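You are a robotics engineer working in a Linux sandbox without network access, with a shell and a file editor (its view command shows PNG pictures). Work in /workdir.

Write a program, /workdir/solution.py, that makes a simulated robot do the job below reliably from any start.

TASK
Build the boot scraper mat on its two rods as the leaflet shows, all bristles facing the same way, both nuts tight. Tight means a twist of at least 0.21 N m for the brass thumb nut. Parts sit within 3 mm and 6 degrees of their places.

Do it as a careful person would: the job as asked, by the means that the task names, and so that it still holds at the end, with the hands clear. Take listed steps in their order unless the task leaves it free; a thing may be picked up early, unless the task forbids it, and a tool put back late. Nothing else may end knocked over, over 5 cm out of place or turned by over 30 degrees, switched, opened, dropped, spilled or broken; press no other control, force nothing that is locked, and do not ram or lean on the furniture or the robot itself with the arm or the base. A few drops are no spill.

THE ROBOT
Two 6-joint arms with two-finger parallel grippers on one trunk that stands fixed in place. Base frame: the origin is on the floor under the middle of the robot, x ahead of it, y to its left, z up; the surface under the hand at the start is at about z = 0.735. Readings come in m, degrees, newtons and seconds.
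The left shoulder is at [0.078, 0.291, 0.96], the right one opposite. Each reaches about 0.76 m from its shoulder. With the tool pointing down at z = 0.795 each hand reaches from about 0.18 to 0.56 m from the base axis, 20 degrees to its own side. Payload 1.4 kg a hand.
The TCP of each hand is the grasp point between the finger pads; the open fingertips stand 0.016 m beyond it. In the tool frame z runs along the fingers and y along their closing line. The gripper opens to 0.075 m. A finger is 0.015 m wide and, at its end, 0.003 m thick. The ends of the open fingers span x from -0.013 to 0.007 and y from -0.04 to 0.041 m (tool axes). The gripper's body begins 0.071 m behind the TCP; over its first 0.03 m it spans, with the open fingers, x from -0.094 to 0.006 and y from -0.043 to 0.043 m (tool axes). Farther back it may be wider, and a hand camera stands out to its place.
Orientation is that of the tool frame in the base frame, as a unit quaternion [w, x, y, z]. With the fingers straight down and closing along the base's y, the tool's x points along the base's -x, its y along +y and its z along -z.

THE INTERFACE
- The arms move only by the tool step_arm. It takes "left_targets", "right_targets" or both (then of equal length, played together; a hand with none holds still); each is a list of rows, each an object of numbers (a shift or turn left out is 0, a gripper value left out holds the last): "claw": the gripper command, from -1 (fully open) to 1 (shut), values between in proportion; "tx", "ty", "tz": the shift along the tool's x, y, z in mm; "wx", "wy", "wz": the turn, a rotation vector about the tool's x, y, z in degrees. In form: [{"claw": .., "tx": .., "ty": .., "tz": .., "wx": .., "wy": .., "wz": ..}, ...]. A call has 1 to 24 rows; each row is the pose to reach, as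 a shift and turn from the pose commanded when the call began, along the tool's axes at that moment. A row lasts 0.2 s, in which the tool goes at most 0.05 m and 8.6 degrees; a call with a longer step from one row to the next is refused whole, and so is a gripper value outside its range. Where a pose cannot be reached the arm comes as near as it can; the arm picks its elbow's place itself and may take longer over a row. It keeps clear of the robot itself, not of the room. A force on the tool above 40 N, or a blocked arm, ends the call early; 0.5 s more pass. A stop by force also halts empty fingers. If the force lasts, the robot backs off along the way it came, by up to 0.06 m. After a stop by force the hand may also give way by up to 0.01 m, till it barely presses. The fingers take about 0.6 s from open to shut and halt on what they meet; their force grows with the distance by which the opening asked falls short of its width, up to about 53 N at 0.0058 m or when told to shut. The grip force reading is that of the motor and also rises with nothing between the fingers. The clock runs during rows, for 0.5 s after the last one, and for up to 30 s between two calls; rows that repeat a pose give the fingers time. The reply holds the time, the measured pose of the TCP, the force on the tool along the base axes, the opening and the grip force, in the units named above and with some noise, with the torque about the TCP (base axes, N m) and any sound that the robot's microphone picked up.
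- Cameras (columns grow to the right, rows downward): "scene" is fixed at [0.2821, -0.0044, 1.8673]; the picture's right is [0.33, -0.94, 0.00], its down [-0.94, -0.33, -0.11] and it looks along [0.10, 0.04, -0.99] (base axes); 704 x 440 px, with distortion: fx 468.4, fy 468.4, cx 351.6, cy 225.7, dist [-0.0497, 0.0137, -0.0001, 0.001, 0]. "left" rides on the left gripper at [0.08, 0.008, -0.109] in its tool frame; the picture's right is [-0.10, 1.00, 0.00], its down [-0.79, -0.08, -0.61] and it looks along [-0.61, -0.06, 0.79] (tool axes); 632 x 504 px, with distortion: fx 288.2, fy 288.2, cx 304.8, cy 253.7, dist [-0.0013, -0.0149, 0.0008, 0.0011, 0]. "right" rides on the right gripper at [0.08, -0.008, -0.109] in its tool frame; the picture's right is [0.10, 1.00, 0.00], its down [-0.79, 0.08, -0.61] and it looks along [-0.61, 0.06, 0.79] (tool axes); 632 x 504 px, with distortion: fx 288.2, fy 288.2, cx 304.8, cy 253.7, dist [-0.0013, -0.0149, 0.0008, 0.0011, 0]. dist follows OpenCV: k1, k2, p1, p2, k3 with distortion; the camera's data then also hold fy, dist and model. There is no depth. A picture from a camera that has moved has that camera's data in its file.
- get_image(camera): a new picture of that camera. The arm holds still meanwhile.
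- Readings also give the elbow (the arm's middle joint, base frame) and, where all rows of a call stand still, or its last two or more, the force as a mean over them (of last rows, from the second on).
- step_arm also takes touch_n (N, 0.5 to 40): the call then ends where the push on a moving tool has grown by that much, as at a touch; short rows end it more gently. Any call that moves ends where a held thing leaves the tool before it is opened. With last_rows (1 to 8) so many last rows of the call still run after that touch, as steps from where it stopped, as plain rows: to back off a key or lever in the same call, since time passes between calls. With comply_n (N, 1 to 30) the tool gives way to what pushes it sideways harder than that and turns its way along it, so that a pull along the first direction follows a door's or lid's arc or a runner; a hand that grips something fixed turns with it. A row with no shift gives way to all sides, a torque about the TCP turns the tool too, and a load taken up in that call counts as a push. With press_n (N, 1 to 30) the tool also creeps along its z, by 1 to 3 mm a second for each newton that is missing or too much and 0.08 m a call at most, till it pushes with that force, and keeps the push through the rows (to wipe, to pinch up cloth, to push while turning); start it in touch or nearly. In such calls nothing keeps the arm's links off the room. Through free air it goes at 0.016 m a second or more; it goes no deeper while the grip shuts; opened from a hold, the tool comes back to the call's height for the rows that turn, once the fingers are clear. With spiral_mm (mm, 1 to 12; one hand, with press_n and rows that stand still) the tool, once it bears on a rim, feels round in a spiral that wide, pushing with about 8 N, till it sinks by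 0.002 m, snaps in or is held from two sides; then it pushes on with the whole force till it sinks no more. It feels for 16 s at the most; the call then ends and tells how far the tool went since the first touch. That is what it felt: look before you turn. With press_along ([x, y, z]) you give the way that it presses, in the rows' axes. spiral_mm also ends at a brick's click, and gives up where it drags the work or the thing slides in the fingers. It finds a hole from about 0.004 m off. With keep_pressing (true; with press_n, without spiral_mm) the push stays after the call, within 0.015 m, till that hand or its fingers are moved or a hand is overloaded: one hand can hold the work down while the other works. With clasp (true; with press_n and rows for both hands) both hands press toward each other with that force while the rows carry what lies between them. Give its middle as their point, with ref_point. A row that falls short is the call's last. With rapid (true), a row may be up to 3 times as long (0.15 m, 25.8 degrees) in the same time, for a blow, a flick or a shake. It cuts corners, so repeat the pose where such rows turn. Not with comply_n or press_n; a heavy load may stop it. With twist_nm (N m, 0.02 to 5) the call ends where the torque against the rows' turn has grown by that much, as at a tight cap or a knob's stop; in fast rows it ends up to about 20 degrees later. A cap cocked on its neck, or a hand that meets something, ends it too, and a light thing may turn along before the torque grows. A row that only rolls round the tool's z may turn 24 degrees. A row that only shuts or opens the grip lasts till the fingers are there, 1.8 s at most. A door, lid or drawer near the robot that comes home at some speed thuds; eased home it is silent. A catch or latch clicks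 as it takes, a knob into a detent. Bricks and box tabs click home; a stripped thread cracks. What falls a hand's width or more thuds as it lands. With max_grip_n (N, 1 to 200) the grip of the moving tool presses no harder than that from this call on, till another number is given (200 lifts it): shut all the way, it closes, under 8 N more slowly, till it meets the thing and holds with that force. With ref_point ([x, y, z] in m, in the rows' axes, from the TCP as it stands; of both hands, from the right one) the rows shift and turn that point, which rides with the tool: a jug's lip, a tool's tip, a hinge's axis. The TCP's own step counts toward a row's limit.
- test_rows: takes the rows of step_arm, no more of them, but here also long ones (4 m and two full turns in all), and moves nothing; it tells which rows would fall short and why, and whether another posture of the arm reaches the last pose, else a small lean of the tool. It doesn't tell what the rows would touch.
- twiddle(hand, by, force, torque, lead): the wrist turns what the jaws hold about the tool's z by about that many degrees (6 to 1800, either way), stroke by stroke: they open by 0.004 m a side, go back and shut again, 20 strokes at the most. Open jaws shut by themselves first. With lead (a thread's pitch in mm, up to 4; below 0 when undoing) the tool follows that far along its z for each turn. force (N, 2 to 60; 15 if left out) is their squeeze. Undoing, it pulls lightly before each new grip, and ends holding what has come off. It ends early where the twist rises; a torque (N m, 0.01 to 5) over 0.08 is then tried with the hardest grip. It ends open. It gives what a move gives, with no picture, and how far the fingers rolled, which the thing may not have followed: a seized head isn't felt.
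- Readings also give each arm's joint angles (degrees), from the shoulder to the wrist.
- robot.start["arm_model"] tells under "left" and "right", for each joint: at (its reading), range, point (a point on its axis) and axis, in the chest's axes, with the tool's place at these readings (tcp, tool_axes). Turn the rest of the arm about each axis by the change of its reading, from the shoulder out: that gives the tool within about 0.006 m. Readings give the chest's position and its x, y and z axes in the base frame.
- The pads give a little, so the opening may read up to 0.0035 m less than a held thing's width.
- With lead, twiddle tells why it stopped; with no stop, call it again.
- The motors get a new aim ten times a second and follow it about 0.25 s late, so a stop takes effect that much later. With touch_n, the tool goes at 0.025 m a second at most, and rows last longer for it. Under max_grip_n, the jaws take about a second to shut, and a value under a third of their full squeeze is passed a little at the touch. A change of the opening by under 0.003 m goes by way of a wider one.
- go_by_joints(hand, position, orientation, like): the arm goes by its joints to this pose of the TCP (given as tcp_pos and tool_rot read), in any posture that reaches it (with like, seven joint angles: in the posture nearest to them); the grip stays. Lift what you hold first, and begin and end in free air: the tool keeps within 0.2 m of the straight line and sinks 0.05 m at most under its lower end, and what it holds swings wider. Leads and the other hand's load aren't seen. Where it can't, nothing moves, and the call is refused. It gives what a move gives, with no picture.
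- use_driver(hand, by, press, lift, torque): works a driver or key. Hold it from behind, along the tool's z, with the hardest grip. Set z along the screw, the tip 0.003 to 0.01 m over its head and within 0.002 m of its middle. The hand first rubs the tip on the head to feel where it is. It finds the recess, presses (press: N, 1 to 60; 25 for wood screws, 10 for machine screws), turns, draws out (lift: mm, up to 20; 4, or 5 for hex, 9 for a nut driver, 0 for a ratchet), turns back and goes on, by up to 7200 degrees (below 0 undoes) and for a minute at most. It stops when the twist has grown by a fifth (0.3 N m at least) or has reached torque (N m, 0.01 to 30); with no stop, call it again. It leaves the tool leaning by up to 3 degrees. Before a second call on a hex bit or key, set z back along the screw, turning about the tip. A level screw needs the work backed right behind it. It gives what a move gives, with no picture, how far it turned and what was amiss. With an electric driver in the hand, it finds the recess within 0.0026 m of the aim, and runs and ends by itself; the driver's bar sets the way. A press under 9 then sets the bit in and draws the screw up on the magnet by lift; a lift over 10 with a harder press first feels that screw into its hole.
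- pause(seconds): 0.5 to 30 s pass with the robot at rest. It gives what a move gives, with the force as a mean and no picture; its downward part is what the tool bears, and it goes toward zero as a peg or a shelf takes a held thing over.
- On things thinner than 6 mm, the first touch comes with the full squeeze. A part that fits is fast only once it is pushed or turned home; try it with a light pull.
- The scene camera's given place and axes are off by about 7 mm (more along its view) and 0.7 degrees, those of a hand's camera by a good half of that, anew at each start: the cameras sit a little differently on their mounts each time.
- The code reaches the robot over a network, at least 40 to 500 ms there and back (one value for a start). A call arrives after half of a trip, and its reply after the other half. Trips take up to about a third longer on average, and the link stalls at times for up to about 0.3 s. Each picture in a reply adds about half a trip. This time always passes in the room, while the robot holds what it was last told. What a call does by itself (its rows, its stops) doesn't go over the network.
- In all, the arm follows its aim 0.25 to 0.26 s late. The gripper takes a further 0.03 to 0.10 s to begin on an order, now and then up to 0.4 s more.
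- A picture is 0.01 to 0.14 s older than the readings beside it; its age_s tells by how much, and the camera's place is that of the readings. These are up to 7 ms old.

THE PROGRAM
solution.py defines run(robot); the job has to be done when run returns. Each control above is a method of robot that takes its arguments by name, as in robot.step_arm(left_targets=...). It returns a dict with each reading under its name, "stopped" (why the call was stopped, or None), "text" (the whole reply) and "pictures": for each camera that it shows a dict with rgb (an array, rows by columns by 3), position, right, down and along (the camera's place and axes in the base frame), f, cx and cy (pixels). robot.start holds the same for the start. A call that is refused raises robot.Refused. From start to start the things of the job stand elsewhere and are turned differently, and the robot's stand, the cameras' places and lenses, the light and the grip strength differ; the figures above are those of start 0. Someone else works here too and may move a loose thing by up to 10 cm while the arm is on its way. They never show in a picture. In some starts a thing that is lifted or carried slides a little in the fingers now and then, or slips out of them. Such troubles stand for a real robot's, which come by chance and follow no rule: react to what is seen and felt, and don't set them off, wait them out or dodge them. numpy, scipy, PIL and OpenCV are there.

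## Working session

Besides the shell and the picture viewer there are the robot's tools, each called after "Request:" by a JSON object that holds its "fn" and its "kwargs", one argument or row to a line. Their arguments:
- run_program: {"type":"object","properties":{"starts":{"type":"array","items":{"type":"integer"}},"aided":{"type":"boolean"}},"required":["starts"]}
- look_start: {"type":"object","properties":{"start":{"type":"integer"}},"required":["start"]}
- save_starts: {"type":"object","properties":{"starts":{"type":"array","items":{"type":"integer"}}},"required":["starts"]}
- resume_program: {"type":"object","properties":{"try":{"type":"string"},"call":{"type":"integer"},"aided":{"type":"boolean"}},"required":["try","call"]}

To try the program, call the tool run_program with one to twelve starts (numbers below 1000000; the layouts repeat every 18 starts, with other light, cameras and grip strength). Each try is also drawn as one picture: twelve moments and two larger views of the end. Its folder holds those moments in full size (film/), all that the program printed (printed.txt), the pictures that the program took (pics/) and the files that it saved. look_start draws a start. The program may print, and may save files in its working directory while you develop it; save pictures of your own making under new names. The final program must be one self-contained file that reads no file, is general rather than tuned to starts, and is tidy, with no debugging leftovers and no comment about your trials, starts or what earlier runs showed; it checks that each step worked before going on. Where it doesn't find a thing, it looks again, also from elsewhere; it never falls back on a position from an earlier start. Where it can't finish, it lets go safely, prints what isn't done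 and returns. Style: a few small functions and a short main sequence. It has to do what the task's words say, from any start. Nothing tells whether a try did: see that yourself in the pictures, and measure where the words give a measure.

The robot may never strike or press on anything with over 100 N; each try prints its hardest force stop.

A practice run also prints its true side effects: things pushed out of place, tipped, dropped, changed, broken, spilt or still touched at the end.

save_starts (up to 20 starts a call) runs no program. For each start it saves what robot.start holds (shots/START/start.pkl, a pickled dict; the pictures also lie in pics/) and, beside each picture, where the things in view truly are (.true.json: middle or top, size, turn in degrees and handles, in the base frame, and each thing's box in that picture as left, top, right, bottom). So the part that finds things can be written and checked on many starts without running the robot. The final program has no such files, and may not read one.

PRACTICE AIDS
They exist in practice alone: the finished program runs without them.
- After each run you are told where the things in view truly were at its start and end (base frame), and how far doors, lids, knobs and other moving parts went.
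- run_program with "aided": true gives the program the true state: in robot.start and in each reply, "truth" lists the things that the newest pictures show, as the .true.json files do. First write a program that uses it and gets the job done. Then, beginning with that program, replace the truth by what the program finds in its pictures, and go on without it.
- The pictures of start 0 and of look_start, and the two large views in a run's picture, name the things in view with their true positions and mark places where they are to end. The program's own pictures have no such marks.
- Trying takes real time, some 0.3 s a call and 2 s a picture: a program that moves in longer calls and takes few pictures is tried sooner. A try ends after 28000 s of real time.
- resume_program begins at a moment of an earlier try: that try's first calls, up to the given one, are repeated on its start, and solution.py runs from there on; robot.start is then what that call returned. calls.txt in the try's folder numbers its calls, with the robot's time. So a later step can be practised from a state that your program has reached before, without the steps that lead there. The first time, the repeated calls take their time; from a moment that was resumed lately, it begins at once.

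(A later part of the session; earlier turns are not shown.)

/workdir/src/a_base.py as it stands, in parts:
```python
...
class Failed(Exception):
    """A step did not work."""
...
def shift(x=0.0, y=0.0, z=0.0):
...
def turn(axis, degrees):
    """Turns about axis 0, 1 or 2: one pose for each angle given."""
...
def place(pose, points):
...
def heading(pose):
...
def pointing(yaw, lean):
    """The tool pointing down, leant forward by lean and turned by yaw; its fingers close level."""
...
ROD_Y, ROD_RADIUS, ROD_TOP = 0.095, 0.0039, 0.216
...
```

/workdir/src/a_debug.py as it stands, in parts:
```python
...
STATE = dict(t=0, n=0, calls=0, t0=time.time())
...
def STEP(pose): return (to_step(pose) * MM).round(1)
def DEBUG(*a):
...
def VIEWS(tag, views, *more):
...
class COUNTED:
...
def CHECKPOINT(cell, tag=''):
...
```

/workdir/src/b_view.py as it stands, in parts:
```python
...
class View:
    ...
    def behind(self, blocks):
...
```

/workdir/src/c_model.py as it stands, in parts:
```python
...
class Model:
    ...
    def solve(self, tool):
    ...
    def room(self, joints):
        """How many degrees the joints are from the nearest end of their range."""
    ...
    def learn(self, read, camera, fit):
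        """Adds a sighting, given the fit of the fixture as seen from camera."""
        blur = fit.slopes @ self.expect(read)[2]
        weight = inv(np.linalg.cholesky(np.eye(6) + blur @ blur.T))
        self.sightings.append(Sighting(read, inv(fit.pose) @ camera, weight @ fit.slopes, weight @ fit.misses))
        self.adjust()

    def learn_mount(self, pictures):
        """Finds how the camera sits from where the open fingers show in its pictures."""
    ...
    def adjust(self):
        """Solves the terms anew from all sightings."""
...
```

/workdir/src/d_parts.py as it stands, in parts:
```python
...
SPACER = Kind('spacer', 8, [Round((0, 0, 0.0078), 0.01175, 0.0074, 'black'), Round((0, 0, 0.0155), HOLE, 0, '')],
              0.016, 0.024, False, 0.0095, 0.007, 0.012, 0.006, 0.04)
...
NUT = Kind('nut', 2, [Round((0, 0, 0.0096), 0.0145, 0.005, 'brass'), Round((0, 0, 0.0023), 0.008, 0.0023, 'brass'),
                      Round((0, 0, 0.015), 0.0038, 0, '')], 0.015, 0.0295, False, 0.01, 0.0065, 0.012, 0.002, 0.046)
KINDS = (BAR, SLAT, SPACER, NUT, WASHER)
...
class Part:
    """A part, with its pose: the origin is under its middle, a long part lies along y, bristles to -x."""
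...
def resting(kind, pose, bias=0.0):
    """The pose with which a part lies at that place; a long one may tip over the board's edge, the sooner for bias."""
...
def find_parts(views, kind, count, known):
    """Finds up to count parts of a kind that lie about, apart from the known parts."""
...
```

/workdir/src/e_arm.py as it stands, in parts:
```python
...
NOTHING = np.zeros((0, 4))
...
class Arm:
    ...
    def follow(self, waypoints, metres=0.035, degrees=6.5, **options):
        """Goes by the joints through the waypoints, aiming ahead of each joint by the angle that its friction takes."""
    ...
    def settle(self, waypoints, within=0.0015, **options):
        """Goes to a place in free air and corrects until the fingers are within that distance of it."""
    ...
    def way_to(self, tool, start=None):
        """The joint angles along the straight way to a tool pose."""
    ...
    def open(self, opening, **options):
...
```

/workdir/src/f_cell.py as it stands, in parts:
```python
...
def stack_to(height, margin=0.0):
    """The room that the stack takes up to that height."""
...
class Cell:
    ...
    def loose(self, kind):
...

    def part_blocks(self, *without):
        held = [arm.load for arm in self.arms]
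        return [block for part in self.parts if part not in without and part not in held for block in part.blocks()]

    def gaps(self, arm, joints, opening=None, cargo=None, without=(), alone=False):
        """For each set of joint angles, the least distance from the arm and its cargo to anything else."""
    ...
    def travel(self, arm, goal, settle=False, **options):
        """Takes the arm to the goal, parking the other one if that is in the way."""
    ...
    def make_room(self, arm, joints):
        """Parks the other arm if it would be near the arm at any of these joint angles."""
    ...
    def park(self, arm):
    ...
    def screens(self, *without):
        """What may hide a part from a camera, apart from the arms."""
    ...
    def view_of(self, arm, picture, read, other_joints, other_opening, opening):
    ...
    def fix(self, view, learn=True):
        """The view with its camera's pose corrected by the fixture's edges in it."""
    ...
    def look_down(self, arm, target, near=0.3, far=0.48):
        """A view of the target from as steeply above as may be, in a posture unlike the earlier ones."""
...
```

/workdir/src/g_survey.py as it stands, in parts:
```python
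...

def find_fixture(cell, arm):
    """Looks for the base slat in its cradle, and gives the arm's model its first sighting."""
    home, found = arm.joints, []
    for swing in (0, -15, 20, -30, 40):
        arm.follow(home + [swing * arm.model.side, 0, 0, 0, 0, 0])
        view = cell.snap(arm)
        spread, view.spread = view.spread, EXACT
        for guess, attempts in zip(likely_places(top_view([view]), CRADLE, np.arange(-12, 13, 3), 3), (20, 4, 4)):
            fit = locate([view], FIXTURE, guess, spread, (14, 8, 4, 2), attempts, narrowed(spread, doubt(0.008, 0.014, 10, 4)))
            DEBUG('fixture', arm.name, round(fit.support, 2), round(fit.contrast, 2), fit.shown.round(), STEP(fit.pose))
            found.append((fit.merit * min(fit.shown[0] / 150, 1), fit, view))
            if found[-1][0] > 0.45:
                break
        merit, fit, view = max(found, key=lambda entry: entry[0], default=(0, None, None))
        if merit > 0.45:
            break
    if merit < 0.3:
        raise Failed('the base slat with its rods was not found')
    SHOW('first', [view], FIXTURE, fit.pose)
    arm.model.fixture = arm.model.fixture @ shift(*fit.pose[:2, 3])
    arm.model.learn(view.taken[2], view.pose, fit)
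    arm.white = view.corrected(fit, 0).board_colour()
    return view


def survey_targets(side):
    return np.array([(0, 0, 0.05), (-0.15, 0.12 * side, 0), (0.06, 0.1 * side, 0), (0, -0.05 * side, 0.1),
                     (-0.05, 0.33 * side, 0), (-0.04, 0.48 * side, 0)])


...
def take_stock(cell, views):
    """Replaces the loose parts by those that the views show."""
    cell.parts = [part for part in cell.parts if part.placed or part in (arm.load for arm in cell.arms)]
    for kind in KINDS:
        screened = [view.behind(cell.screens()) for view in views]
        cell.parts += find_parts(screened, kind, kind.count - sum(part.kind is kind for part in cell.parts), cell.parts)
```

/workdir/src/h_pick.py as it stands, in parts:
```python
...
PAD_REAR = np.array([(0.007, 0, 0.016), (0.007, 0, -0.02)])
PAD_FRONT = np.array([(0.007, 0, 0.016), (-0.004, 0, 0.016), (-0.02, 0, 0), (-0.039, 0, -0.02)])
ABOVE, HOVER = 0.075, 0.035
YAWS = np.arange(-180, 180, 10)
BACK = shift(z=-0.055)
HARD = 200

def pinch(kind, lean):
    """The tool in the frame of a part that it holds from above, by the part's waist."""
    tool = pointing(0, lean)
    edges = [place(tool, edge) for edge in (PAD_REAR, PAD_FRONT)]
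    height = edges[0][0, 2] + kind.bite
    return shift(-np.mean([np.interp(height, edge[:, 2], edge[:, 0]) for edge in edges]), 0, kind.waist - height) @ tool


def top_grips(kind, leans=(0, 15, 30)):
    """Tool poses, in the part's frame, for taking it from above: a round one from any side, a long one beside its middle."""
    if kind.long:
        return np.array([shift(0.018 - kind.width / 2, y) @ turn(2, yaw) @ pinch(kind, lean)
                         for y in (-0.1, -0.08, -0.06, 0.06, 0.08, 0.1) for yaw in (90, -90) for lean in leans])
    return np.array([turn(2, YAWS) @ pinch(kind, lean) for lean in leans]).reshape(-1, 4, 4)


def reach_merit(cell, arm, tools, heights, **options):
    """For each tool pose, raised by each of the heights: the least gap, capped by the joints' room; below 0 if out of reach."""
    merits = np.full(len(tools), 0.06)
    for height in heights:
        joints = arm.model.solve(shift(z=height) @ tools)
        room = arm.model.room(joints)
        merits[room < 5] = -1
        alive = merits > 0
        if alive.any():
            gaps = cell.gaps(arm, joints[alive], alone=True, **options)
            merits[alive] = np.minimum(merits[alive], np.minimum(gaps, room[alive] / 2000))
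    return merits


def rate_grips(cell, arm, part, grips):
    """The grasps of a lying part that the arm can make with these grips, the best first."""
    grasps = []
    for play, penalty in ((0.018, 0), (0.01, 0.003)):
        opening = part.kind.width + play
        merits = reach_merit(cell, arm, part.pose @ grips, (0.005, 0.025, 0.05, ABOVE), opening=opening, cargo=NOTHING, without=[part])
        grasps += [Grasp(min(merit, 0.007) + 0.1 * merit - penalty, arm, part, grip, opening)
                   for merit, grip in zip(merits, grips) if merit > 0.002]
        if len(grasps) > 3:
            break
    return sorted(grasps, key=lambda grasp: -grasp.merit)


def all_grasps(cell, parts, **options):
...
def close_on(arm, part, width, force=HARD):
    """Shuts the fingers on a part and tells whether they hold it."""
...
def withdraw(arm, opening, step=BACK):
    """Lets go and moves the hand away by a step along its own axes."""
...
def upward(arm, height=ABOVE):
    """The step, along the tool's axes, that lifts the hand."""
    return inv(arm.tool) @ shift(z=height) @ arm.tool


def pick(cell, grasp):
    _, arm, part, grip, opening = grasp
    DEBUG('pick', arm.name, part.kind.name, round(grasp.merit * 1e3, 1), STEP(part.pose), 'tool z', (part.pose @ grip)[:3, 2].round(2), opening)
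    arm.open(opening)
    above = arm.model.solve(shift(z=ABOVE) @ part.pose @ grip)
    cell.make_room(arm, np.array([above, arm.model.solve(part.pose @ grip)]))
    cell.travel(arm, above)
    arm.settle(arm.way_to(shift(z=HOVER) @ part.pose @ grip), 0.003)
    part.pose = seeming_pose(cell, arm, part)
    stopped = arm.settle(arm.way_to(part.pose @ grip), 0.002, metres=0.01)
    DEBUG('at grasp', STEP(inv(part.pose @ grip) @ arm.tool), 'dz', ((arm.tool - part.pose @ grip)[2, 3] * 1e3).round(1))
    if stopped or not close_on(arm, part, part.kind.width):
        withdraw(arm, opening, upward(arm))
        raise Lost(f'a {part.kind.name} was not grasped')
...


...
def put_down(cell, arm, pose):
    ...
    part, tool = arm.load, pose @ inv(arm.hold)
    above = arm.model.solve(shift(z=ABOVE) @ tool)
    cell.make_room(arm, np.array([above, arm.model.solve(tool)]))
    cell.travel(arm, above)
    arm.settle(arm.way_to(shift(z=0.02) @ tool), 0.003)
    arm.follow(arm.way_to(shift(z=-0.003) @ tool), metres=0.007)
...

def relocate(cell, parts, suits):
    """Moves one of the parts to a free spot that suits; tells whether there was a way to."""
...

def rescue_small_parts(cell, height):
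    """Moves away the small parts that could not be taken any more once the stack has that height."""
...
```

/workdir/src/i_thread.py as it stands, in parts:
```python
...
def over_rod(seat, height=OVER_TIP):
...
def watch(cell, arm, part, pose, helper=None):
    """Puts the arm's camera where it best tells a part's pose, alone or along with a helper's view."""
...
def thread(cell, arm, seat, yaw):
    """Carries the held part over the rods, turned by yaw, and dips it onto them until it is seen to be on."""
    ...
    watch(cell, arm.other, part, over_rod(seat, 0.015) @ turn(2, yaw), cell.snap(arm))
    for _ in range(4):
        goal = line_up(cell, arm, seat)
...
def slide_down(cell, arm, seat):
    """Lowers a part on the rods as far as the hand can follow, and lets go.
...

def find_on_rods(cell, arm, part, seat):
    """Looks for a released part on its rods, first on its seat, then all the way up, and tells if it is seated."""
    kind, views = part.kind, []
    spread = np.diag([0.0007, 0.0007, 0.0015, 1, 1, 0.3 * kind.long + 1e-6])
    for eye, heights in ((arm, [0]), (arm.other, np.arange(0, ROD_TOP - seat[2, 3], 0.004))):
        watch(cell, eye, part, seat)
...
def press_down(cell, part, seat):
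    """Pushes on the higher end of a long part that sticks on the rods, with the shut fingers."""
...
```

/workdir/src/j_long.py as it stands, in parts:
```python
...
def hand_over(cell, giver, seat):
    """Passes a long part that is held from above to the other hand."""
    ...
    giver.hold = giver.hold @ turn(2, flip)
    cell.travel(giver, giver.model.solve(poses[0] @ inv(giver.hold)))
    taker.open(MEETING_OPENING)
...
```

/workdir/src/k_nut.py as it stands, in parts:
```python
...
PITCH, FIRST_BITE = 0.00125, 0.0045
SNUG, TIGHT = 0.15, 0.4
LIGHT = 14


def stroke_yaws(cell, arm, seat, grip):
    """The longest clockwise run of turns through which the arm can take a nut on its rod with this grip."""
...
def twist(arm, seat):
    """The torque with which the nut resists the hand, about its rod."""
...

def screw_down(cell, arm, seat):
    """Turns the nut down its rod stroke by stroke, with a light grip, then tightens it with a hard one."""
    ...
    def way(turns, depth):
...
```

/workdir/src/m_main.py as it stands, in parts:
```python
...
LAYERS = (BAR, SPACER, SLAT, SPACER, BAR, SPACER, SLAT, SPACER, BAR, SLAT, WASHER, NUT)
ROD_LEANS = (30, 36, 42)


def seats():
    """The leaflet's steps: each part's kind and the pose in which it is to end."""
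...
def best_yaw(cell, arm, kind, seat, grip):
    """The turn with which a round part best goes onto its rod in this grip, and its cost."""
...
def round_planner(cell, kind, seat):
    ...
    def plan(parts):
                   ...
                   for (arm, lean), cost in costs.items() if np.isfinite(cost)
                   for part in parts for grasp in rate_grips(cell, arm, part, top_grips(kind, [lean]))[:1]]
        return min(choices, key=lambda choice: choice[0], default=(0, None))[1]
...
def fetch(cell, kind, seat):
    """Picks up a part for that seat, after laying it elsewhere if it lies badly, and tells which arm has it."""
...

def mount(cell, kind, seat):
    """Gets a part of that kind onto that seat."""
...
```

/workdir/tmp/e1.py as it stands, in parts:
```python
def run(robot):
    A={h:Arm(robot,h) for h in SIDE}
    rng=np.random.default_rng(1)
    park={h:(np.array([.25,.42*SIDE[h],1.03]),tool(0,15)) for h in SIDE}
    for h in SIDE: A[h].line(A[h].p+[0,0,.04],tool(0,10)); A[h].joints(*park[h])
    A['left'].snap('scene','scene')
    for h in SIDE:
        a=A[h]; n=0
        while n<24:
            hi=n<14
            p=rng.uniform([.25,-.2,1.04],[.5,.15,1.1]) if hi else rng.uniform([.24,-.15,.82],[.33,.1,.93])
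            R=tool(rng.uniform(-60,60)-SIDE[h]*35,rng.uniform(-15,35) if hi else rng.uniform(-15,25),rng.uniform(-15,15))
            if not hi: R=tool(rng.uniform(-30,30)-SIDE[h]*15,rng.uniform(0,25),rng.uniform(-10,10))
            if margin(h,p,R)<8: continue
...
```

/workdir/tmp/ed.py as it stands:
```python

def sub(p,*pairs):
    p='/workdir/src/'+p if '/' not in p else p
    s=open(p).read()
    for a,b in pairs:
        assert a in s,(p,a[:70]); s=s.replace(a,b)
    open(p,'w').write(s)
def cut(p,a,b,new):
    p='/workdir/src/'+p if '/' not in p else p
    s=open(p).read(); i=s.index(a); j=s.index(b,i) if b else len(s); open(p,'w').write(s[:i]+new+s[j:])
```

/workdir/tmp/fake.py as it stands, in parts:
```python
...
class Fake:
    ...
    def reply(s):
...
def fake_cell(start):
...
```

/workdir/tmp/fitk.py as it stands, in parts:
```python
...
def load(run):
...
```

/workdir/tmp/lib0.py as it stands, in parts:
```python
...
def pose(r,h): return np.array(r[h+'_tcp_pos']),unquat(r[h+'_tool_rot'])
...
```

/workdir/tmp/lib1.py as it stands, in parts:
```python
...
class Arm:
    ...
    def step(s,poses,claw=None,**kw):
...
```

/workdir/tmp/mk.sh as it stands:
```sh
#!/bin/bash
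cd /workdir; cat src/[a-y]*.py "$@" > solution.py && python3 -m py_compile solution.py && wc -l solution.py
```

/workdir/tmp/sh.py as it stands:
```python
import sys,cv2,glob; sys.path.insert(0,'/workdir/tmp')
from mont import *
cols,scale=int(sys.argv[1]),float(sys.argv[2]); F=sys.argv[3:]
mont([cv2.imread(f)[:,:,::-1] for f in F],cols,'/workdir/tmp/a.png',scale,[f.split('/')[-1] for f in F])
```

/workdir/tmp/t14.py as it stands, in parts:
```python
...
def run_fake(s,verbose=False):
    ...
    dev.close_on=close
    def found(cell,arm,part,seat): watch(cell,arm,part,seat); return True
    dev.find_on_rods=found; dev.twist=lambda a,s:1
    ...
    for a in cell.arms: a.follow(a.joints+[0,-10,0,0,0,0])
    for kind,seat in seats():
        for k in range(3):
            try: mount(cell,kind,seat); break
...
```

```bash
cd /workdir; cat > tmp/t16.py <<'E'
from fake import *
cell=fake_cell(7); cell.keep_out=[]
for p in cell.loose(SPACER):
    if p.pose[0,3]>-.16: continue
    print(STEP(p.pose)[:2], place(inv(cell.arms[0].model.base),p.pose[None,:3,3]))
    for side in (0,10,20,-10,-20):
      for lean in (-30,-20,-10,0,15,30,45):
        out=[]
        for a in cell.arms:
            tools=shift(*p.pose[:2,3],.0095+.009)@turn(2,YAWS)@turn(0,side)@pointing(0,lean)
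            m=reach_merit(cell,a,tools,(0.005,.025,.05,.075),opening=.042,cargo=NOTHING,without=[p])
            m2=reach_merit(cell,a,tools,(0.005,.025),opening=.042,cargo=NOTHING,without=[p])
            out.append((a.name[0],round(m.max()*1e3,1),YAWS[m.argmax()],round(m2.max()*1e3,1),YAWS[m2.argmax()]))
        if max(o[3] for o in out)>0: print('  ',side,lean,out)
E
python3 tmp/t16.py; ls runs/006_start7 runs/006_start7/film | head -60
```

```text
[-195.5  -69. ] [[ 0.181 -0.154  0.747]]
   0 -30 [('l', -0.2, 10, 2.5, 40), ('r', 2.2, 0, 2.5, -40)]
   20 -20 [('l', -0.4, 50, 0.4, 50), ('r', -0.2, 60, 0.4, 50)]
   -10 -30 [('l', -0.0, 40, -0.0, 40), ('r', -0.0, 40, 2.1, -50)]
   -20 -20 [('l', -11.3, 30, -10.1, -30), ('r', -0.2, -60, 0.4, -50)]
[-168.5 -151. ] [[ 0.208 -0.236  0.747]]
   0 -30 [('l', -2.7, 40, -2.7, 40), ('r', 1.1, -80, 1.1, -80)]
   0 -20 [('l', 0.9, 40, 0.9, 40), ('r', 7.2, 60, 7.2, -70)]
   0 -10 [('l', -1000.0, -180, -12.2, 40), ('r', 3.5, 70, 3.5, 70)]
   10 -30 [('l', -31.0, -180, -31.0, -180), ('r', 3.4, 10, 3.4, 10)]
   10 -20 [('l', -31.0, -180, -31.0, -180), ('r', 3.5, 50, 3.5, 90)]
   10 -10 [('l', -31.0, -180, -31.0, -180), ('r', 3.4, 70, 3.4, 70)]
   10 0 [('l', -28.2, 170, -28.2, 170), ('r', 3.8, 70, 3.8, 70)]
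   10 15 [('l', -16.0, -170, -14.0, -100), ('r', 2.9, 80, 2.9, 80)]
   10 30 [('l', -14.0, -160, -14.0, -160), ('r', 3.0, 100, 3.0, 100)]
   10 45 [('l', -12.5, -150, -9.9, -160), ('r', 4.1, 100, 4.2, 90)]
   20 -20 [('l', -31.0, -180, -31.0, -180), ('r', 0.4, 80, 0.4, 80)]
   20 -10 [('l', -31.0, -180, -31.0, -180), ('r', 0.3, 80, 0.3, 80)]
   20 0 [('l', -25.1, 170, -25.1, 170), ('r', 0.7, 80, 0.7, 80)]
   20 45 [('l', -5.2, -170, -5.2, -170), ('r', 1.0, 80, 1.0, 80)]
   -10 -30 [('l', -6.4, 40, -2.7, 20), ('r', 3.0, 70, 3.2, 70)]
   -10 -20 [('l', -5.0, 30, -5.0, 30), ('r', 3.5, -40, 3.5, -40)]
   -10 -10 [('l', -14.2, 20, -14.2, 20), ('r', 3.4, -60, 3.4, -60)]
   -10 0 [('l', -18.0, 20, -18.0, 10), ('r', 3.8, -80, 3.8, -80)]
   -10 15 [('l', -18.0, -40, -18.0, -60), ('r', 2.9, -90, 2.9, -90)]
   -10 30 [('l', 3.0, -100, 3.0, -100), ('r', -4.6, -70, -4.6, -70)]
   -10 45 [('l', 4.2, -110, 4.2, -110), ('r', -11.9, -50, -11.9, -50)]
   -20 -20 [('l', -11.3, 30, -11.3, 30), ('r', 0.4, -40, 0.4, -40)]
   -20 -10 [('l', -18.0, 0, -18.0, 0), ('r', 0.3, -50, 0.3, -50)]
   -20 0 [('l', -18.0, -20, -18.0, -20), ('r', 0.7, -100, 0.7, -100)]
   -20 45 [('l', 1.0, -90, 1.0, -90), ('r', -1.7, -60, -1.7, -60)]
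[-199.5    7. ] [[ 0.177 -0.078  0.747]]
   0 -30 [('l', 0.2, 10, 2.2, 10), ('r', 0.2, 10, 2.2, 20)]
   10 -30 [('l', -0.5, 10, 0.3, 20), ('r', -0.0, -10, 0.3, 20)]
   20 -20 [('l', -4.4, 50, 0.4, 50), ('r', -3.0, 80, 0.4, 50)]
   -10 -30 [('l', -0.0, 20, 1.4, -30), ('r', -0.0, 10, 1.4, -30)]
   -20 -20 [('l', -4.4, -50, 0.4, -50), ('r', -0.1, -70, 0.4, -50)]
runs/006_start7:
calls.txt
debug.txt
film
film.png
pics
printed.txt
solution.py
state.pkl
survey.pkl
v001_first.jpg
v002_first.jpg
v003_fix.jpg
v004_fix.jpg

runs/006_start7/film:
00_0s.png
01_0s.png
02_8s.png
03_8s.png
04_8s.png
05_8s.png
06_18s.png
07_18s.png
08_18s.png
09_18s.png
10_18s.png
11_18s.png
```

```bash
cd /workdir; ls runs/006_start7/pics | head -40; python3 tmp/sh.py 2 1.0 shots/7/pics/000_scene.png shots/7/pics/000_left.png shots/7/pics/000_right.png runs/006_start7/film/11_18s.png
```

```text
000_left.json
000_left.png
000_right.json
000_right.png
000_scene.json
000_scene.png
004_left.json
004_left.png
007_right.json
007_right.png
```

View /workdir/tmp/a.png

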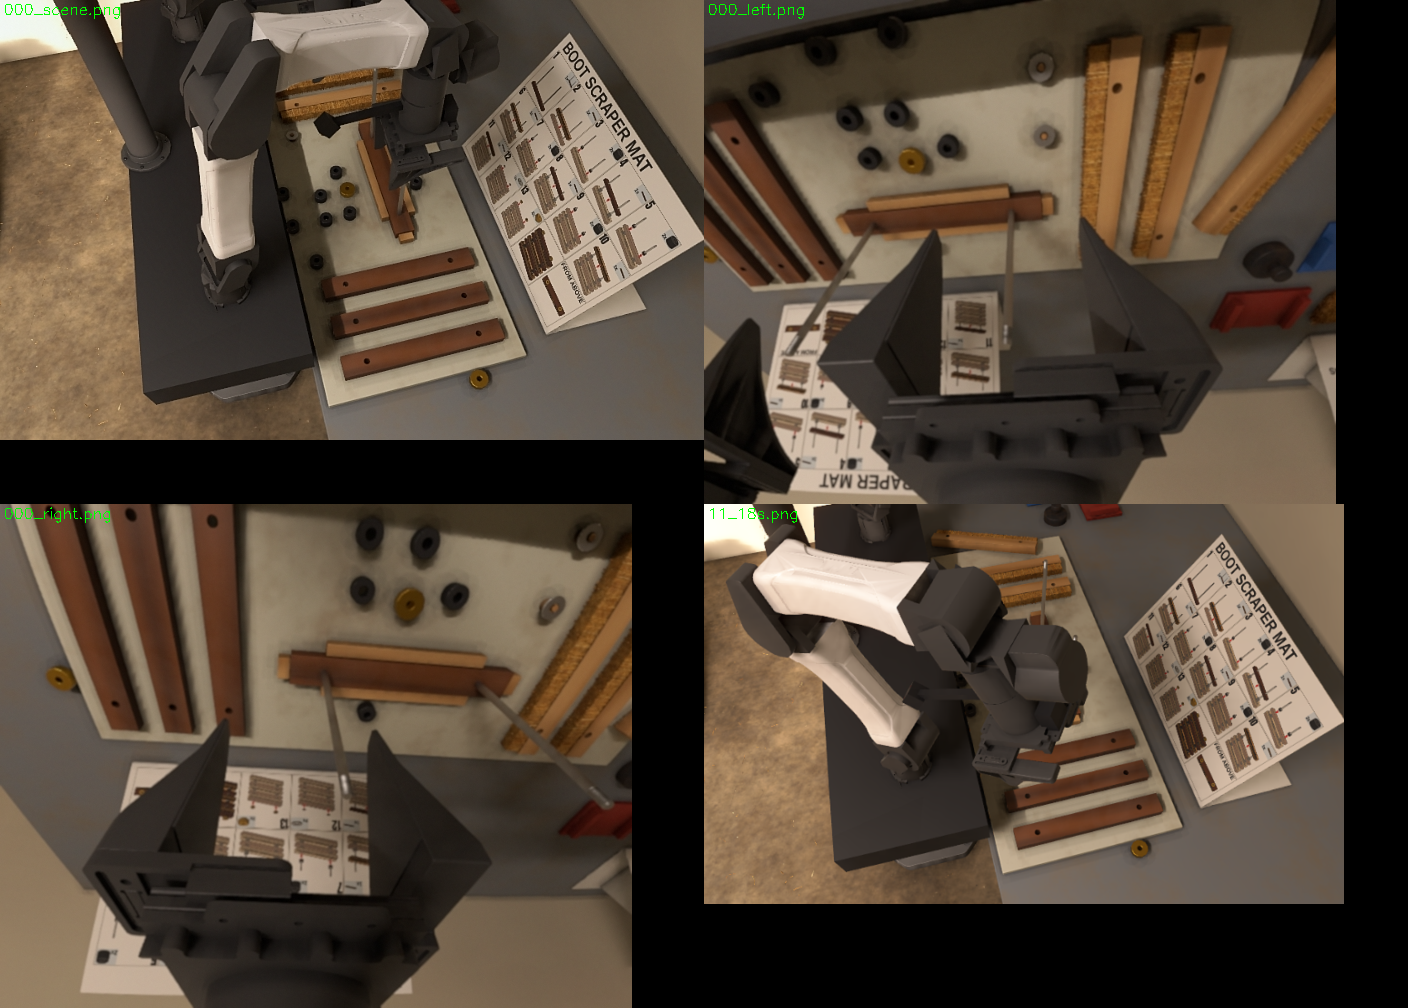

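```bash
cd /workdir; cat > tmp/e.py <<'E'
exec(open('tmp/ed.py').read())
cut('h_pick.py','def pinch(','def top_grips','''def pinch(kind, lean):
    """The tool in the frame of a part that it holds from above, by the part's waist."""
    tool = pointing(0, lean)
    edges = [place(tool, edge) for edge in (PAD_REAR, PAD_FRONT)]
    height = edges[1][:, 2].min() + kind.bite
    rear, front = (np.interp(height, edge[:, 2], edge[:, 0]) for edge in edges)
    return shift(-rear - min((front - rear) / 2, 0.009), 0, kind.waist - height) @ tool


def raised(tools, height):
    """Tool poses taken off a part: straight up, or along the fingers where the hand leans back."""
    poses = np.array(tools)
    poses[..., :3, 3] += height * np.where(poses[..., 2:3, 0] > 0.15, -poses[..., :3, 2], [0, 0, 1])
    return poses


''')
sub('h_pick.py',
("def top_grips(kind, leans=(0, 15, 30)):","def top_grips(kind, leans=(-28, -15, 0, 15, 30)):"),
("for yaw in (90, -90) for lean in leans])","for yaw in (90, -90) for lean in leans if lean > -20])"),
("joints = arm.model.solve(shift(z=height) @ tools)","joints = arm.model.solve(raised(tools, height))"),
("inv(arm.tool) @ shift(z=height) @ arm.tool","inv(arm.tool) @ raised(arm.tool, height)"),
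("shift(z=ABOVE) @ part.pose @ grip","raised(part.pose @ grip, ABOVE)"),
("shift(z=HOVER) @ part.pose @ grip","raised(part.pose @ grip, HOVER)"),
("shift(z=ABOVE) @ tool","raised(tool, ABOVE)"),("shift(z=0.02) @ tool","raised(tool, 0.02)"),
("min(merit, 0.007) + 0.1 * merit - penalty,","min(merit, 0.007) + 0.1 * merit - penalty - 0.004 * max(grip[2, 0], 0),"),
)
cut('h_pick.py','def rescue_small_parts',None,'''def rescue_small_parts(cell):
    """Moves away the small parts that the finished stack would shut in."""
    def can_take(part, **options):
        cell.keep_out = [stack_to(ROD_TOP)]
        grasps = all_grasps(cell, [part], **options)
        cell.keep_out = []
        return grasps and grasps[0].merit > 0.004

    for part in cell.loose(SPACER) + cell.loose(NUT):
        if (abs(part.pose[:2, 3]) < (0.13, 0.25)).all() and not can_take(part):
            relocate(cell, [part], lambda moved: can_take(moved, leans=[36]))
''')
sub('c_model.py',("        self.adjust()\n\n    def learn_mount","        del self.sightings[7:-24]\n        self.adjust()\n\n    def learn_mount"))
sub('j_long.py',("    cell.travel(giver, giver","    cell.park(taker)\n    cell.travel(giver, giver"))
cut('g_survey.py','def survey_targets',None,'''def survey(cell):
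    """Views of the whole board and the table beside it, from both hands."""
    views = []
    for arm in cell.arms:
        cell.park(arm.other)
        for x, y, z in SURVEY_TARGETS:
            views += cell.look_down(arm, np.array([x, y * arm.model.side, z]))
    return views


def calibrate(cell):
    """Lifts the hands, learns where both arms truly are, and gives the views taken meanwhile."""
    for arm in cell.arms:
        arm.follow(arm.joints + [0, -10, 0, 0, 0, 0])
    views = [find_fixture(cell, arm) for arm in cell.arms] + survey(cell)
    for arm in cell.arms:
        if len(arm.model.sightings) < 4:
            raise Failed(f'the {arm.name} camera does not see the base slat well enough')
        arm.model.learn_mount([view.picture for view in views if view.taken[0] is arm])
    cell.keep_out = []
    return [cell.fix(cell.view_of(*view.taken), learn=False) for view in views]


def take_stock(cell, views):
    """Replaces the loose parts by those that the views show."""
    cell.parts = [part for part in cell.parts if part.placed or part in (arm.load for arm in cell.arms)]
    for kind in KINDS:
        missing = kind.count - sum(part.kind is kind for part in cell.parts)
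        if missing:
            cell.parts += find_parts([view.behind(cell.screens()) for view in views], kind, missing, cell.parts)
    DEBUG('stock', [(kind.name, len(cell.loose(kind))) for kind in KINDS]); VIEWS('stock', views)
''')
sub('g_survey.py',("def find_fixture","SURVEY_TARGETS = ((0, 0, 0.05), (-0.15, 0.12, 0), (0.06, 0.1, 0), (0, -0.05, 0.1), (-0.05, 0.33, 0), (-0.04, 0.48, 0))\n\n\ndef find_fixture"))
cut('k_nut.py','def screw_down',None,'''def stroke_way(arm, seat, grip, yaws, depth):
    return arm.model.solve(over_rod(seat, -depth) @ turn(2, yaws) @ grip)


def reach_for_nut(cell, nut, seat):
    """Brings an open hand over a nut that is on its rod; tells which arm, and its grip."""
    arm, grip = max(((arm, pinch(NUT, lean)) for arm, lean in product(cell.arms, ROD_LEANS)),
                    key=lambda choice: len(stroke_yaws(cell, choice[0], seat, choice[1])))
    yaw = stroke_yaws(cell, arm, seat, grip)[0]
    arm.open(NUT.release)
    cell.travel(arm, stroke_way(arm, seat, grip, yaw, -0.035), settle=True)
    arm.settle(arm.way_to(nut.pose @ turn(2, yaw - heading(nut.pose)) @ grip), metres=0.01)
    return arm, grip


def tighten(arm, seat, way):
    """Turns the nut on in small steps with the hardest grip; tells whether it got tight."""
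    arm.open(0, max_grip_n=HARD)
    for joints in way:
        arm.follow(joints)
        DEBUG('tighten', round(heading(arm.load.pose), 1), round(twist(arm, seat), 2))
        if twist(arm, seat) > TIGHT:
            return True
    return False


def screw_down(cell, nut, seat):
    """Turns the nut down its rod stroke by stroke with a light grip, and tightens it once it is snug."""
    arm = cell.holder(nut)
    arm, grip = (arm, inv(arm.hold)) if arm else reach_for_nut(cell, nut, seat)
    yaws = stroke_yaws(cell, arm, seat, grip)
    DEBUG('strokes', yaws, STEP(grip))
    depth, tight = max(ROD_TOP - nut.pose[2, 3], FIRST_BITE), False
    cell.make_room(arm, stroke_way(arm, seat, grip, yaws, depth))
    for count in range(4000 // (10 * len(yaws))):
        nut.pose = over_rod(seat, -depth) @ turn(2, yaws[0])
        push = 0.007 * (count < 3 and depth < FIRST_BITE + PITCH)
        if not close_on(arm, nut, NUT.width, LIGHT):
            break
        arm.follow(stroke_way(arm, seat, grip, yaws, depth + push), degrees=5, twist_nm=0.2)
        DEBUG('stroke', count, round(twist(arm, seat), 2), STEP(inv(over_rod(seat, -depth)) @ nut.pose))
        if arm.reply['stopped'] or twist(arm, seat) > SNUG:
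            tight = tighten(arm, seat, stroke_way(arm, seat, grip, np.arange(heading(nut.pose), yaws[-1], -2), depth))
        depth = min(depth + PITCH * (yaws[0] - heading(nut.pose)) / 360, ROD_TOP - seat[2, 3])
        arm.load = None
        arm.open(NUT.release)
        if tight:
            break
        arm.follow(stroke_way(arm, seat, grip, yaws[yaws > heading(nut.pose) - 10][::-1], depth), degrees=8)
    withdraw(arm, NUT.release, upward(arm, 0.04))
    if not tight:
        raise Failed('the nut does not get tight')
''')
sub('k_nut.py',("LIGHT = 14\n","LIGHT = 14\nROD_LEANS = (0, 15, 30, 36, 42)\n"))
sub('f_cell.py',("    def part_blocks(","""    def holder(self, part):
        return next((arm for arm in self.arms if arm.load is part), None)

    def part_blocks("""),("""        held = [arm.load for arm in self.arms]
        return [block for part in self.parts if part not in without and part not in held for""","""        return [block for part in self.parts if part not in without and not self.holder(part) for"""))
sub('g_survey.py',("part in (arm.load for arm in cell.arms)","cell.holder(part)"))
sub('i_thread.py',('def find_on_rods(cell, arm, part, seat):','def find_on_rods(cell, part, seat):'),
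("    kind, views = part.kind, []\n","    kind, views = part.kind, []\n    arm = min(cell.arms, key=lambda arm: norm((arm.tool - seat)[:3, 3]))\n"))
sub('m_main.py',("ROD_LEANS = (30, 36, 42)\n",""),("""    if kind.long:
        rescue_small_parts(cell, seat[2, 3] + kind.height + SPACER.height)
""",""))
cut('m_main.py','def mount(',None,'''def put_on_rods(cell, arm, seat):
    """Takes the part in the arm's hand onto the rods, and down them unless it is a nut."""
    kind, yaw = arm.load.kind, 0
    if not kind.long:
        arm.hold = arm.hold @ turn(2, np.degrees(np.arctan2(-arm.hold[1, 0], arm.hold[1, 1])))
        yaw = best_yaw(cell, arm, kind, seat, inv(arm.hold))[0]
    elif abs(arm.hold[1, 2]) < 0.7:
        hand_over(cell, arm, seat)
        arm = arm.other
    thread(cell, arm, seat, yaw)
    if kind is not NUT:
        slide_down(cell, arm, seat)


def mount(cell, kind, seat):
    """Gets a part of that kind onto that seat, going on from wherever an earlier attempt ended."""
    part = next((part for part in cell.loose(kind) if cell.holder(part) or norm((part.pose - seat)[:2, 3]) < 0.012), None)
    part = part or fetch(cell, kind, seat).load
    if cell.holder(part):
        put_on_rods(cell, cell.holder(part), seat)
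    elif kind is NUT:
        find_on_rods(cell, part, seat)
    if kind is NUT:
        CHECKPOINT(cell, 'nut')
        screw_down(cell, part, seat)
    for _ in range(4):
        if find_on_rods(cell, part, seat):
            part.pose, part.placed = seat, True
            return
        if kind.long:
            press_down(cell, part, seat)
    raise Failed(f'the {kind.name} does not come down to its place')


def get_clear(cell, arm):
    """Backs a hand off from whatever it is near, by the freest way."""
    if cell.gaps(arm, arm.joints[None])[0] < 0.008:
        ways = [arm.way_to(arm.tool @ step) for step in (upward(arm, 0.04), BACK, upward(arm, 0.03) @ BACK)]
        ways = [way for way in ways if (arm.model.room(way) > 0).all()]
        if ways:
            arm.follow(max(ways, key=lambda way: cell.gaps(arm, way).mean()), metres=0.01)


def persist(cell, step, *arguments):
    """Does a step of the job; after a mishap it gets clear, looks again if need be, and tries anew."""
    lost = False
    for attempts_left in range(8)[::-1]:
        try:
            for arm in cell.arms:
                get_clear(cell, arm)
            if lost:
                take_stock(cell, survey(cell))
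                rescue_small_parts(cell)
            return step(cell, *arguments)
        except Failed as failure:
            DEBUG('FAILED', failure); print(STATE['calls'], round(STATE['t']), failure)
            lost = isinstance(failure, Lost)
            if not attempts_left:
                raise


def leave(cell):
    for arm in cell.arms:
        cell.park(arm)


def build(cell, todo):
    while todo:
        CHECKPOINT(cell, f'before {todo[0][0].name} {todo[0][1][1:3, 3]}')
        persist(cell, mount, *todo[0])
        todo.pop(0)
''')
open('tmp/z1.py','w').write('''

def run(robot):
    cell, todo = Cell(COUNTED(robot)), list(seats())
    try:
        take_stock(cell, calibrate(cell))
        persist(cell, rescue_small_parts)
        build(cell, todo)
    except Failed as failure:
        print('Not done:', failure, len(todo))
    leave(cell)
    print('end', STATE['calls'], round(STATE['t']), round(time.time() - STATE['t0']))
''')
sub('tmp/t14.py',("def found(cell,arm,part,seat): watch(cell,arm,part,seat); return True","def found(cell,part,seat): watch(cell,min(cell.arms, key=lambda arm: norm((arm.tool - seat)[:3, 3])),part,seat); return True"),
("    for kind,seat in seats():","    rescue_small_parts(cell); log.append('|')\n    for kind,seat in seats():"),("range(3)","range(4)"))
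E
python3 tmp/e.py; tmp/mk.sh tmp/z1.py; export OMP_NUM_THREADS=1 OPENBLAS_NUM_THREADS=1; (python3 tmp/t14.py 2 0 > tmp/o1.txt 2>&1 &  python3 tmp/t14.py 7 17 > tmp/o2.txt 2>&1; wait); cat tmp/o1.txt tmp/o2.txt
```

```text
1869 solution.py
2 [ 0.53 -0.04] t581 n239 Rsp8 PUT Rsp8 PUT| Lbr8 n34 d60| Rsp8 d82| Rsp8 d82| Rsl8 n31 d7| Rsp8 d46| Rsp8 d46| Lbr8 n40 d14| Rsp8 d7| Rsp8 d7| Rsl8 n33 d0| Rsp8 d7| <<no spacer can be taken>> <<no spacer can be taken>> <<no spacer can be taken>> <<no spacer can be taken>>
0 [ 0.48 -0.04] t899 n380 Lsp4 PUT Lnu8 PUT| Lbr8 n34 d113| Lsp8 d82| Rsp8 d82| Rsl8 n27 d14| Lsp8 d46| Rsp8 d46| Lbr8 n24 d36| Lsp8 d7| Rsp8 d7| Rsl8 n12 d0| Lsp8 d7| Rsp8 d7| Lbr8 n29 d12| Rsl2 n8 d16| Lwa8 d4| Rwa8 d4| Lnu8 s120| Rnu8 s120|
7 [ 0.38 -0.08] t647 n264 Rsp8 PUT| Lbr8 n10 d180| Lsp8 d82| Rsp8 d82| Rsl8 n5 d130| Lsp8 d46| Rsp8 d46| Lbr8 n13 d108| Lsp8 d7| Rsp6 PUT Rsp8 d7| Rsl8 n6 d59| Rsp0 PUT Lsp8 d7| <<no spacer can be taken>> <<no spacer can be taken>> <<no spacer can be taken>> <<no spacer can be taken>>
17 [0.58 0.02] t514 n211 Lsp8 PUT| Lbr8 n40 d38| Lsp8 d82| Rsp8 d82| Rsl8 n40 d7| Lsp8 d46| Rsp8 d46| Lbr8 n40 d0| Lsp8 d7| Rsp8 d7| Rsl8 n40 d7| <<no spacer can be taken>> <<no spacer can be taken>> <<no spacer can be taken>> <<no spacer can be taken>>
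```

```bash
cd /workdir; cat > tmp/t16.py <<'E'
from fake import *
NUTS=pickle.load(open('tmp/nuts.pkl','rb'))
for s in range(18):
  cell=fake_cell(s); cell.keep_out=[]
  cell.parts+=[Part(NUT,resting(NUT,shift(*p))) for p in NUTS[s]]
  for p in cell.parts:
    g=all_grasps(cell,[p]) 
    if g and g[0].merit>.003: continue
    print(s,p.kind.name,STEP(p.pose)[[0,1,5]], 'base',place(inv(cell.arms[0].model.base),p.pose[None,:3,3])[0,:2], round(g[0].merit*1e3,1) if g else None)
    if p.kind.long: continue
    for lean in (-35,-22,8,22,36,42,50):
        out=[]
        for a in cell.arms:
            tools=p.pose@top_grips(p.kind,[lean])
            m=reach_merit(cell,a,tools,(0.005,.025,.05,.075),opening=p.kind.width+.018,cargo=NOTHING,without=[p])
            m2=reach_merit(cell,a,tools,(0.005,.025,.045),opening=p.kind.width+.01,cargo=NOTHING,without=[p])
            out.append((a.name[0],round(m.max()*1e3,1),round(m2.max()*1e3,1)))
        if max(o[2] for o in out)>0: print('     ',lean,out)
E
python3 tmp/t16.py
```

```text
0 slat [ -29.5 -394.   -88.2] base [ 0.447 -0.429] 1.7
2 spacer [  44.5   77.  -177. ] base [0.571 0.042] None
3 spacer [ 64.5 154.  -57. ] base [0.641 0.119] None
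      36 [('l', 7.1, 8.1), ('r', -1000.0, -1000.0)]
      42 [('l', 7.5, 8.1), ('r', -1000.0, -1000.0)]
      50 [('l', 1.1, 1.1), ('r', -1000.0, -1000.0)]
3 spacer [ 55.5 -68.   -5. ] base [ 0.632 -0.103] None
      50 [('l', -1000.0, -1000.0), ('r', 0.9, 0.9)]
7 spacer [-195.5  -69.    52. ] base [ 0.181 -0.154] 0.4
      -35 [('l', -2.4, -3.3), ('r', -1.6, 0.9)]
7 spacer [-199.5    7.   -67. ] base [ 0.177 -0.078] None
      -35 [('l', 0.9, 0.9), ('r', -1.4, 0.9)]
8 spacer [  55.5 -103.    14. ] base [ 0.632 -0.138] None
      36 [('l', -1000.0, -1000.0), ('r', 0.0, 3.5)]
      42 [('l', -1000.0, -1000.0), ('r', 0.1, 3.5)]
      50 [('l', -1000.0, -1000.0), ('r', 0.0, 1.6)]
8 spacer [-47.5 101.  114. ] base [0.529 0.066] None
      36 [('l', 5.5, 8.1), ('r', 5.5, 8.1)]
      42 [('l', 5.5, 8.1), ('r', 5.5, 8.1)]
      50 [('l', 5.4, 8.1), ('r', 5.4, 8.1)]
8 nut [ 52. -46.   0.] base [ 0.6285 -0.081 ] None
      36 [('l', -1000.0, -1000.0), ('r', 7.5, 8.2)]
      42 [('l', -1000.0, -1000.0), ('r', 6.3, 7.7)]
      50 [('l', 3.8, 4.8), ('r', 4.8, 6.7)]
14 spacer [-50.5 -96.  114. ] base [ 0.426 -0.131] 2.9
      -35 [('l', -1.8, -1.5), ('r', -0.3, 0.9)]
      -22 [('l', -1.5, -1.5), ('r', -1.5, 0.6)]
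      36 [('l', 8.1, 8.1), ('r', 8.1, 8.1)]
      42 [('l', 8.1, 8.1), ('r', 8.1, 8.1)]
      50 [('l', 8.1, 8.1), ('r', 8.1, 8.1)]
15 spacer [50.5 58.  74. ] base [ 0.577 -0.127] 2.4
      22 [('l', -1000.0, -1000.0), ('r', 5.4, 5.4)]
      36 [('l', -1000.0, -1000.0), ('r', 2.0, 3.2)]
      42 [('l', -1000.0, -1000.0), ('r', 1.8, 3.2)]
      50 [('l', -13.0, -13.0), ('r', 2.0, 2.1)]
15 nut [  48. -398.    0.] base [ 0.5745 -0.583 ] None
17 spacer [ 54.5  -2.  -70. ] base [0.631 0.013] None
      42 [('l', 8.1, 8.1), ('r', 6.1, 6.9)]
      50 [('l', 7.8, 8.1), ('r', 5.3, 6.6)]
17 spacer [ 59.5  46.  -98. ] base [0.636 0.061] None
      36 [('l', -0.8, 6.1), ('r', -1000.0, -1000.0)]
      42 [('l', 8.1, 8.1), ('r', -1000.0, -1000.0)]
      50 [('l', 8.1, 8.1), ('r', 4.4, 6.2)]
```

```bash
cd /workdir; cat > tmp/t16.py <<'E'
from fake import *
import dev
NUTS=pickle.load(open('tmp/nuts.pkl','rb'))
R0=dev.raised
def along(tools,h):
    p=np.array(tools); p[...,:3,3]-=h*p[...,:3,2]; return p
for s,xy in ((2,(44.5,77)),(3,(55.5,-68)),(7,(-195.5,-69)),(7,(-199.5,7)),(8,(55.5,-103)),(15,(48,-398)),(15,(50.5,58))):
  cell=fake_cell(s); cell.keep_out=[]
  cell.parts+=[Part(NUT,resting(NUT,shift(*p))) for p in NUTS[s]]
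  p=min(cell.parts,key=lambda p:norm(p.pose[:2,3]*1e3-xy)); 
  print(s,xy,'near',[(q.kind.name,STEP(q.pose)[:2]) for q in cell.parts if q is not p and norm((q.pose-p.pose)[:2,3])<.1])
  cell.parts=[p]
  for side in (0,8,-8,16,-16):
    G=[(y,l) for y in range(-180,180,5) for l in range(-32,53,4)]
    P={l:pinch(p.kind,l) for l in range(-32,53,4)}
    tools=np.array([shift(*p.pose[:2,3],p.pose[2,3]+p.kind.waist+.00025*abs(side))@turn(2,y)@turn(0,side)@shift(z=-p.kind.waist)@P[l] for y,l in G])
    out=[]
    for f in (R0,along):
      dev.raised=f
      for play in (.018,.01):
        m=np.array([reach_merit(cell,a,tools,(0.005,.025,.05,.075),opening=p.kind.width+play,cargo=NOTHING,without=[p]) for a in cell.arms])
        a,k=np.unravel_index(m.argmax(),m.shape); out.append('%s %.1f %s'%('LR'[a],m.max()*1e3,G[k]))
    print('   ',side,out)
E
python3 tmp/t16.py
```

```text
2 (44.5, 77) near [('spacer', array([59.5,  5. ]))]
    0 ['R -2.0 (55, 36)', 'R -2.0 (55, 36)', 'R -2.0 (60, 32)', 'R -2.0 (55, 32)']
    8 ['R -0.2 (40, 52)', 'R 0.8 (35, 52)', 'L -0.6 (-10, 24)', 'L -0.9 (-15, 24)']
    -8 ['L -0.7 (-80, 44)', 'L -1.3 (-75, 44)', 'L -1.2 (-25, 20)', 'L -1.4 (-20, 20)']
    16 ['R 4.9 (35, 52)', 'R 4.7 (30, 52)', 'R 3.7 (25, 28)', 'R 3.3 (15, 28)']
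    -16 ['L 5.4 (-10, 20)', 'L 5.4 (-10, 20)', 'L 2.7 (-70, 48)', 'L 2.3 (-65, 36)']
3 (55.5, -68) near [('spacer', array([  59.5, -118. ]))]
    0 ['R 3.4 (-35, 48)', 'R 4.6 (-35, 48)', 'R 1.3 (-30, 44)', 'R 2.3 (-30, 40)']
    8 ['R -1.1 (65, 48)', 'R 0.5 (65, 48)', 'R -0.6 (70, 52)', 'R 1.9 (70, 52)']
    -8 ['R 6.4 (-30, 52)', 'R 7.6 (-25, 48)', 'R 5.5 (-25, 44)', 'R 6.2 (-25, 44)']
    16 ['R 3.9 (25, 32)', 'R 4.1 (60, 52)', 'R 1.7 (60, 48)', 'R 4.2 (60, 48)']
    -16 ['L 6.1 (-25, 52)', 'R 7.2 (-15, 48)', 'R 4.8 (-10, 40)', 'R 5.9 (-10, 40)']
7 (-195.5, -69) near [('spacer', array([-132.5,  -69. ])), ('spacer', array([-130.5,  -15. ])), ('spacer', array([-168.5, -151. ])), ('spacer', array([-199.5,    7. ]))]
    0 ['R 5.9 (55, -32)', 'R 5.9 (55, -32)', 'R 5.9 (55, -32)', 'R 5.9 (55, -32)']
    8 ['R 6.0 (55, -24)', 'R 6.6 (55, -24)', 'R 6.0 (55, -24)', 'R 6.6 (55, -24)']
    -8 ['R 6.0 (-55, -24)', 'R 6.6 (-55, -24)', 'R 6.0 (-55, -24)', 'R 6.6 (-55, -24)']
    16 ['R 5.2 (55, -16)', 'R 6.3 (65, -16)', 'R 5.2 (55, -16)', 'R 6.3 (65, -16)']
    -16 ['R 5.1 (-65, -20)', 'R 6.2 (-70, -20)', 'R 5.1 (-65, -20)', 'R 6.2 (-70, -20)']
7 (-199.5, 7) near [('spacer', array([-195.5,  -69. ])), ('spacer', array([-130.5,  -15. ]))]
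    0 ['L 3.8 (50, -32)', 'L 3.8 (50, -32)', 'L 3.8 (50, -32)', 'L 3.8 (50, -32)']
    8 ['L 5.9 (40, -28)', 'L 6.4 (45, -28)', 'L 5.9 (40, -28)', 'L 6.4 (45, -28)']
    -8 ['R 5.9 (-40, -28)', 'R 6.2 (-40, -28)', 'R 5.9 (-40, -28)', 'R 6.2 (-40, -28)']
    16 ['L 5.1 (50, -20)', 'R 6.2 (60, -20)', 'L 5.1 (50, -20)', 'R 6.2 (60, -20)']
    -16 ['R 5.1 (-60, -20)', 'R 6.2 (-60, -20)', 'R 5.1 (-60, -20)', 'R 6.2 (-60, -20)']
8 (55.5, -103) near [('nut', array([ 52., -46.]))]
    0 ['R 0.5 (75, 48)', 'R 3.8 (75, 48)', 'R 0.8 (80, 52)', 'R 4.6 (75, 48)']
    8 ['R 3.9 (50, 52)', 'R 6.4 (45, 52)', 'R 2.5 (40, 32)', 'R 4.9 (70, 52)']
    -8 ['R -4.7 (75, 32)', 'R -3.5 (85, 52)', 'R -4.4 (-15, 32)', 'R -3.5 (80, 52)']
    16 ['R 6.1 (40, 44)', 'R 7.2 (35, 44)', 'R 5.1 (30, 32)', 'R 6.2 (30, 32)']
    -16 ['R -3.7 (5, 32)', 'R -3.7 (5, 32)', 'R -3.7 (10, 28)', 'R -3.7 (10, 28)']
15 (48, -398) near [('slat', array([ -34.5, -350. ]))]
    0 ['R -0.9 (-90, 48)', 'R -0.9 (-90, 48)', 'R -1.5 (-85, 36)', 'R -1.5 (-85, 36)']
    8 ['R 2.7 (-10, 44)', 'R 2.1 (-10, 44)', 'R 2.1 (-65, 20)', 'R 1.6 (-65, 20)']
    -8 ['R -1.7 (10, 24)', 'R -1.5 (-70, 40)', 'R -2.0 (-80, 44)', 'R -1.5 (-5, 20)']
    16 ['R 6.3 (0, 44)', 'R 7.1 (0, 44)', 'R 5.7 (-55, 20)', 'R 6.5 (-50, 20)']
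    -16 ['R -2.0 (-75, 52)', 'R -1.8 (80, 8)', 'R -2.0 (-70, 44)', 'R -1.7 (75, 16)']
15 (50.5, 58) near []
    0 ['R 7.9 (0, 20)', 'R 7.9 (0, 20)', 'R 3.1 (-15, 16)', 'R 3.5 (-20, 16)']
    8 ['R 7.0 (15, 40)', 'R 7.6 (15, 44)', 'R 6.5 (-5, 12)', 'R 7.1 (-5, 12)']
    -8 ['R -0.4 (35, 24)', 'R 0.4 (40, 28)', 'R -1.0 (30, 12)', 'R -0.4 (35, 12)']
    16 ['R 6.1 (0, 44)', 'R 7.2 (0, 44)', 'R 5.5 (-5, 12)', 'R 6.6 (-5, 12)']
    -16 ['R -2.0 (100, 32)', 'R -1.2 (115, 40)', 'R -2.0 (120, 24)', 'R -1.4 (120, 24)']
```

```bash
cd /workdir; cat > tmp/e.py <<'E'
exec(open('tmp/ed.py').read())
cut('h_pick.py','def top_grips','def reach_merit','''def top_grips(kind, leans=(-28, -15, 0, 15, 25, 36, 44), tilts=(0, 16, -16)):
    """Tool poses, in the part's frame, for taking it from above: a long one beside its middle, a round one from any
    side, and if need be with one finger higher than the other."""
    if kind.long:
        return np.array([shift(0.018 - kind.width / 2, y) @ turn(2, yaw) @ pinch(kind, lean)
                         for y in (-0.1, -0.08, -0.06, 0.06, 0.08, 0.1) for yaw in (90, -90) for lean in (-15, 0, 15, 30)])
    return np.vstack([turn(2, YAWS) @ shift(z=kind.waist + 0.00025 * abs(tilt)) @ turn(0, tilt) @ shift(z=-kind.waist) @ pinch(kind, lean)
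                      for lean in leans for tilt in tilts])


''')
sub('h_pick.py',("- 0.004 * max(grip[2, 0], 0),","- 0.004 * max(grip[2, 0], 0) - 0.008 * abs(grip[2, 1]),"),
("""free spot that suits; tells whether there was a way to.\"\"\"""","""free spot that suits and tells which; None if there is no way to.\"\"\""""),
("""                return True
    return False""","""                return grasp.part
    return None"""))
cut('h_pick.py','        return grasps and grasps[0].merit',None,'''        return grasps and grasps[0].merit > 0.005

    shut_in = [part for part in cell.loose(SPACER) + cell.loose(NUT) if (abs(part.pose[:2, 3]) < (0.13, 0.2)).all() and not can_take(part)]
    while moved := relocate(cell, shut_in, lambda moved: can_take(moved, leans=[36], tilts=[0])):
        shut_in.remove(moved)
''')
sub('m_main.py',("top_grips(kind, [lean])","top_grips(kind, [lean], [0])"))
E
python3 tmp/e.py; tmp/mk.sh tmp/z1.py; export OMP_NUM_THREADS=1 OPENBLAS_NUM_THREADS=1; (python3 tmp/t14.py 2 3 8 15 4 6 9 10 11 > tmp/o1.txt 2>&1 &  python3 tmp/t14.py 7 17 13 14 16 1 5 12 0 > tmp/o2.txt 2>&1; wait) > /dev/null 2>&1 &
```

```text
1871 solution.py
```

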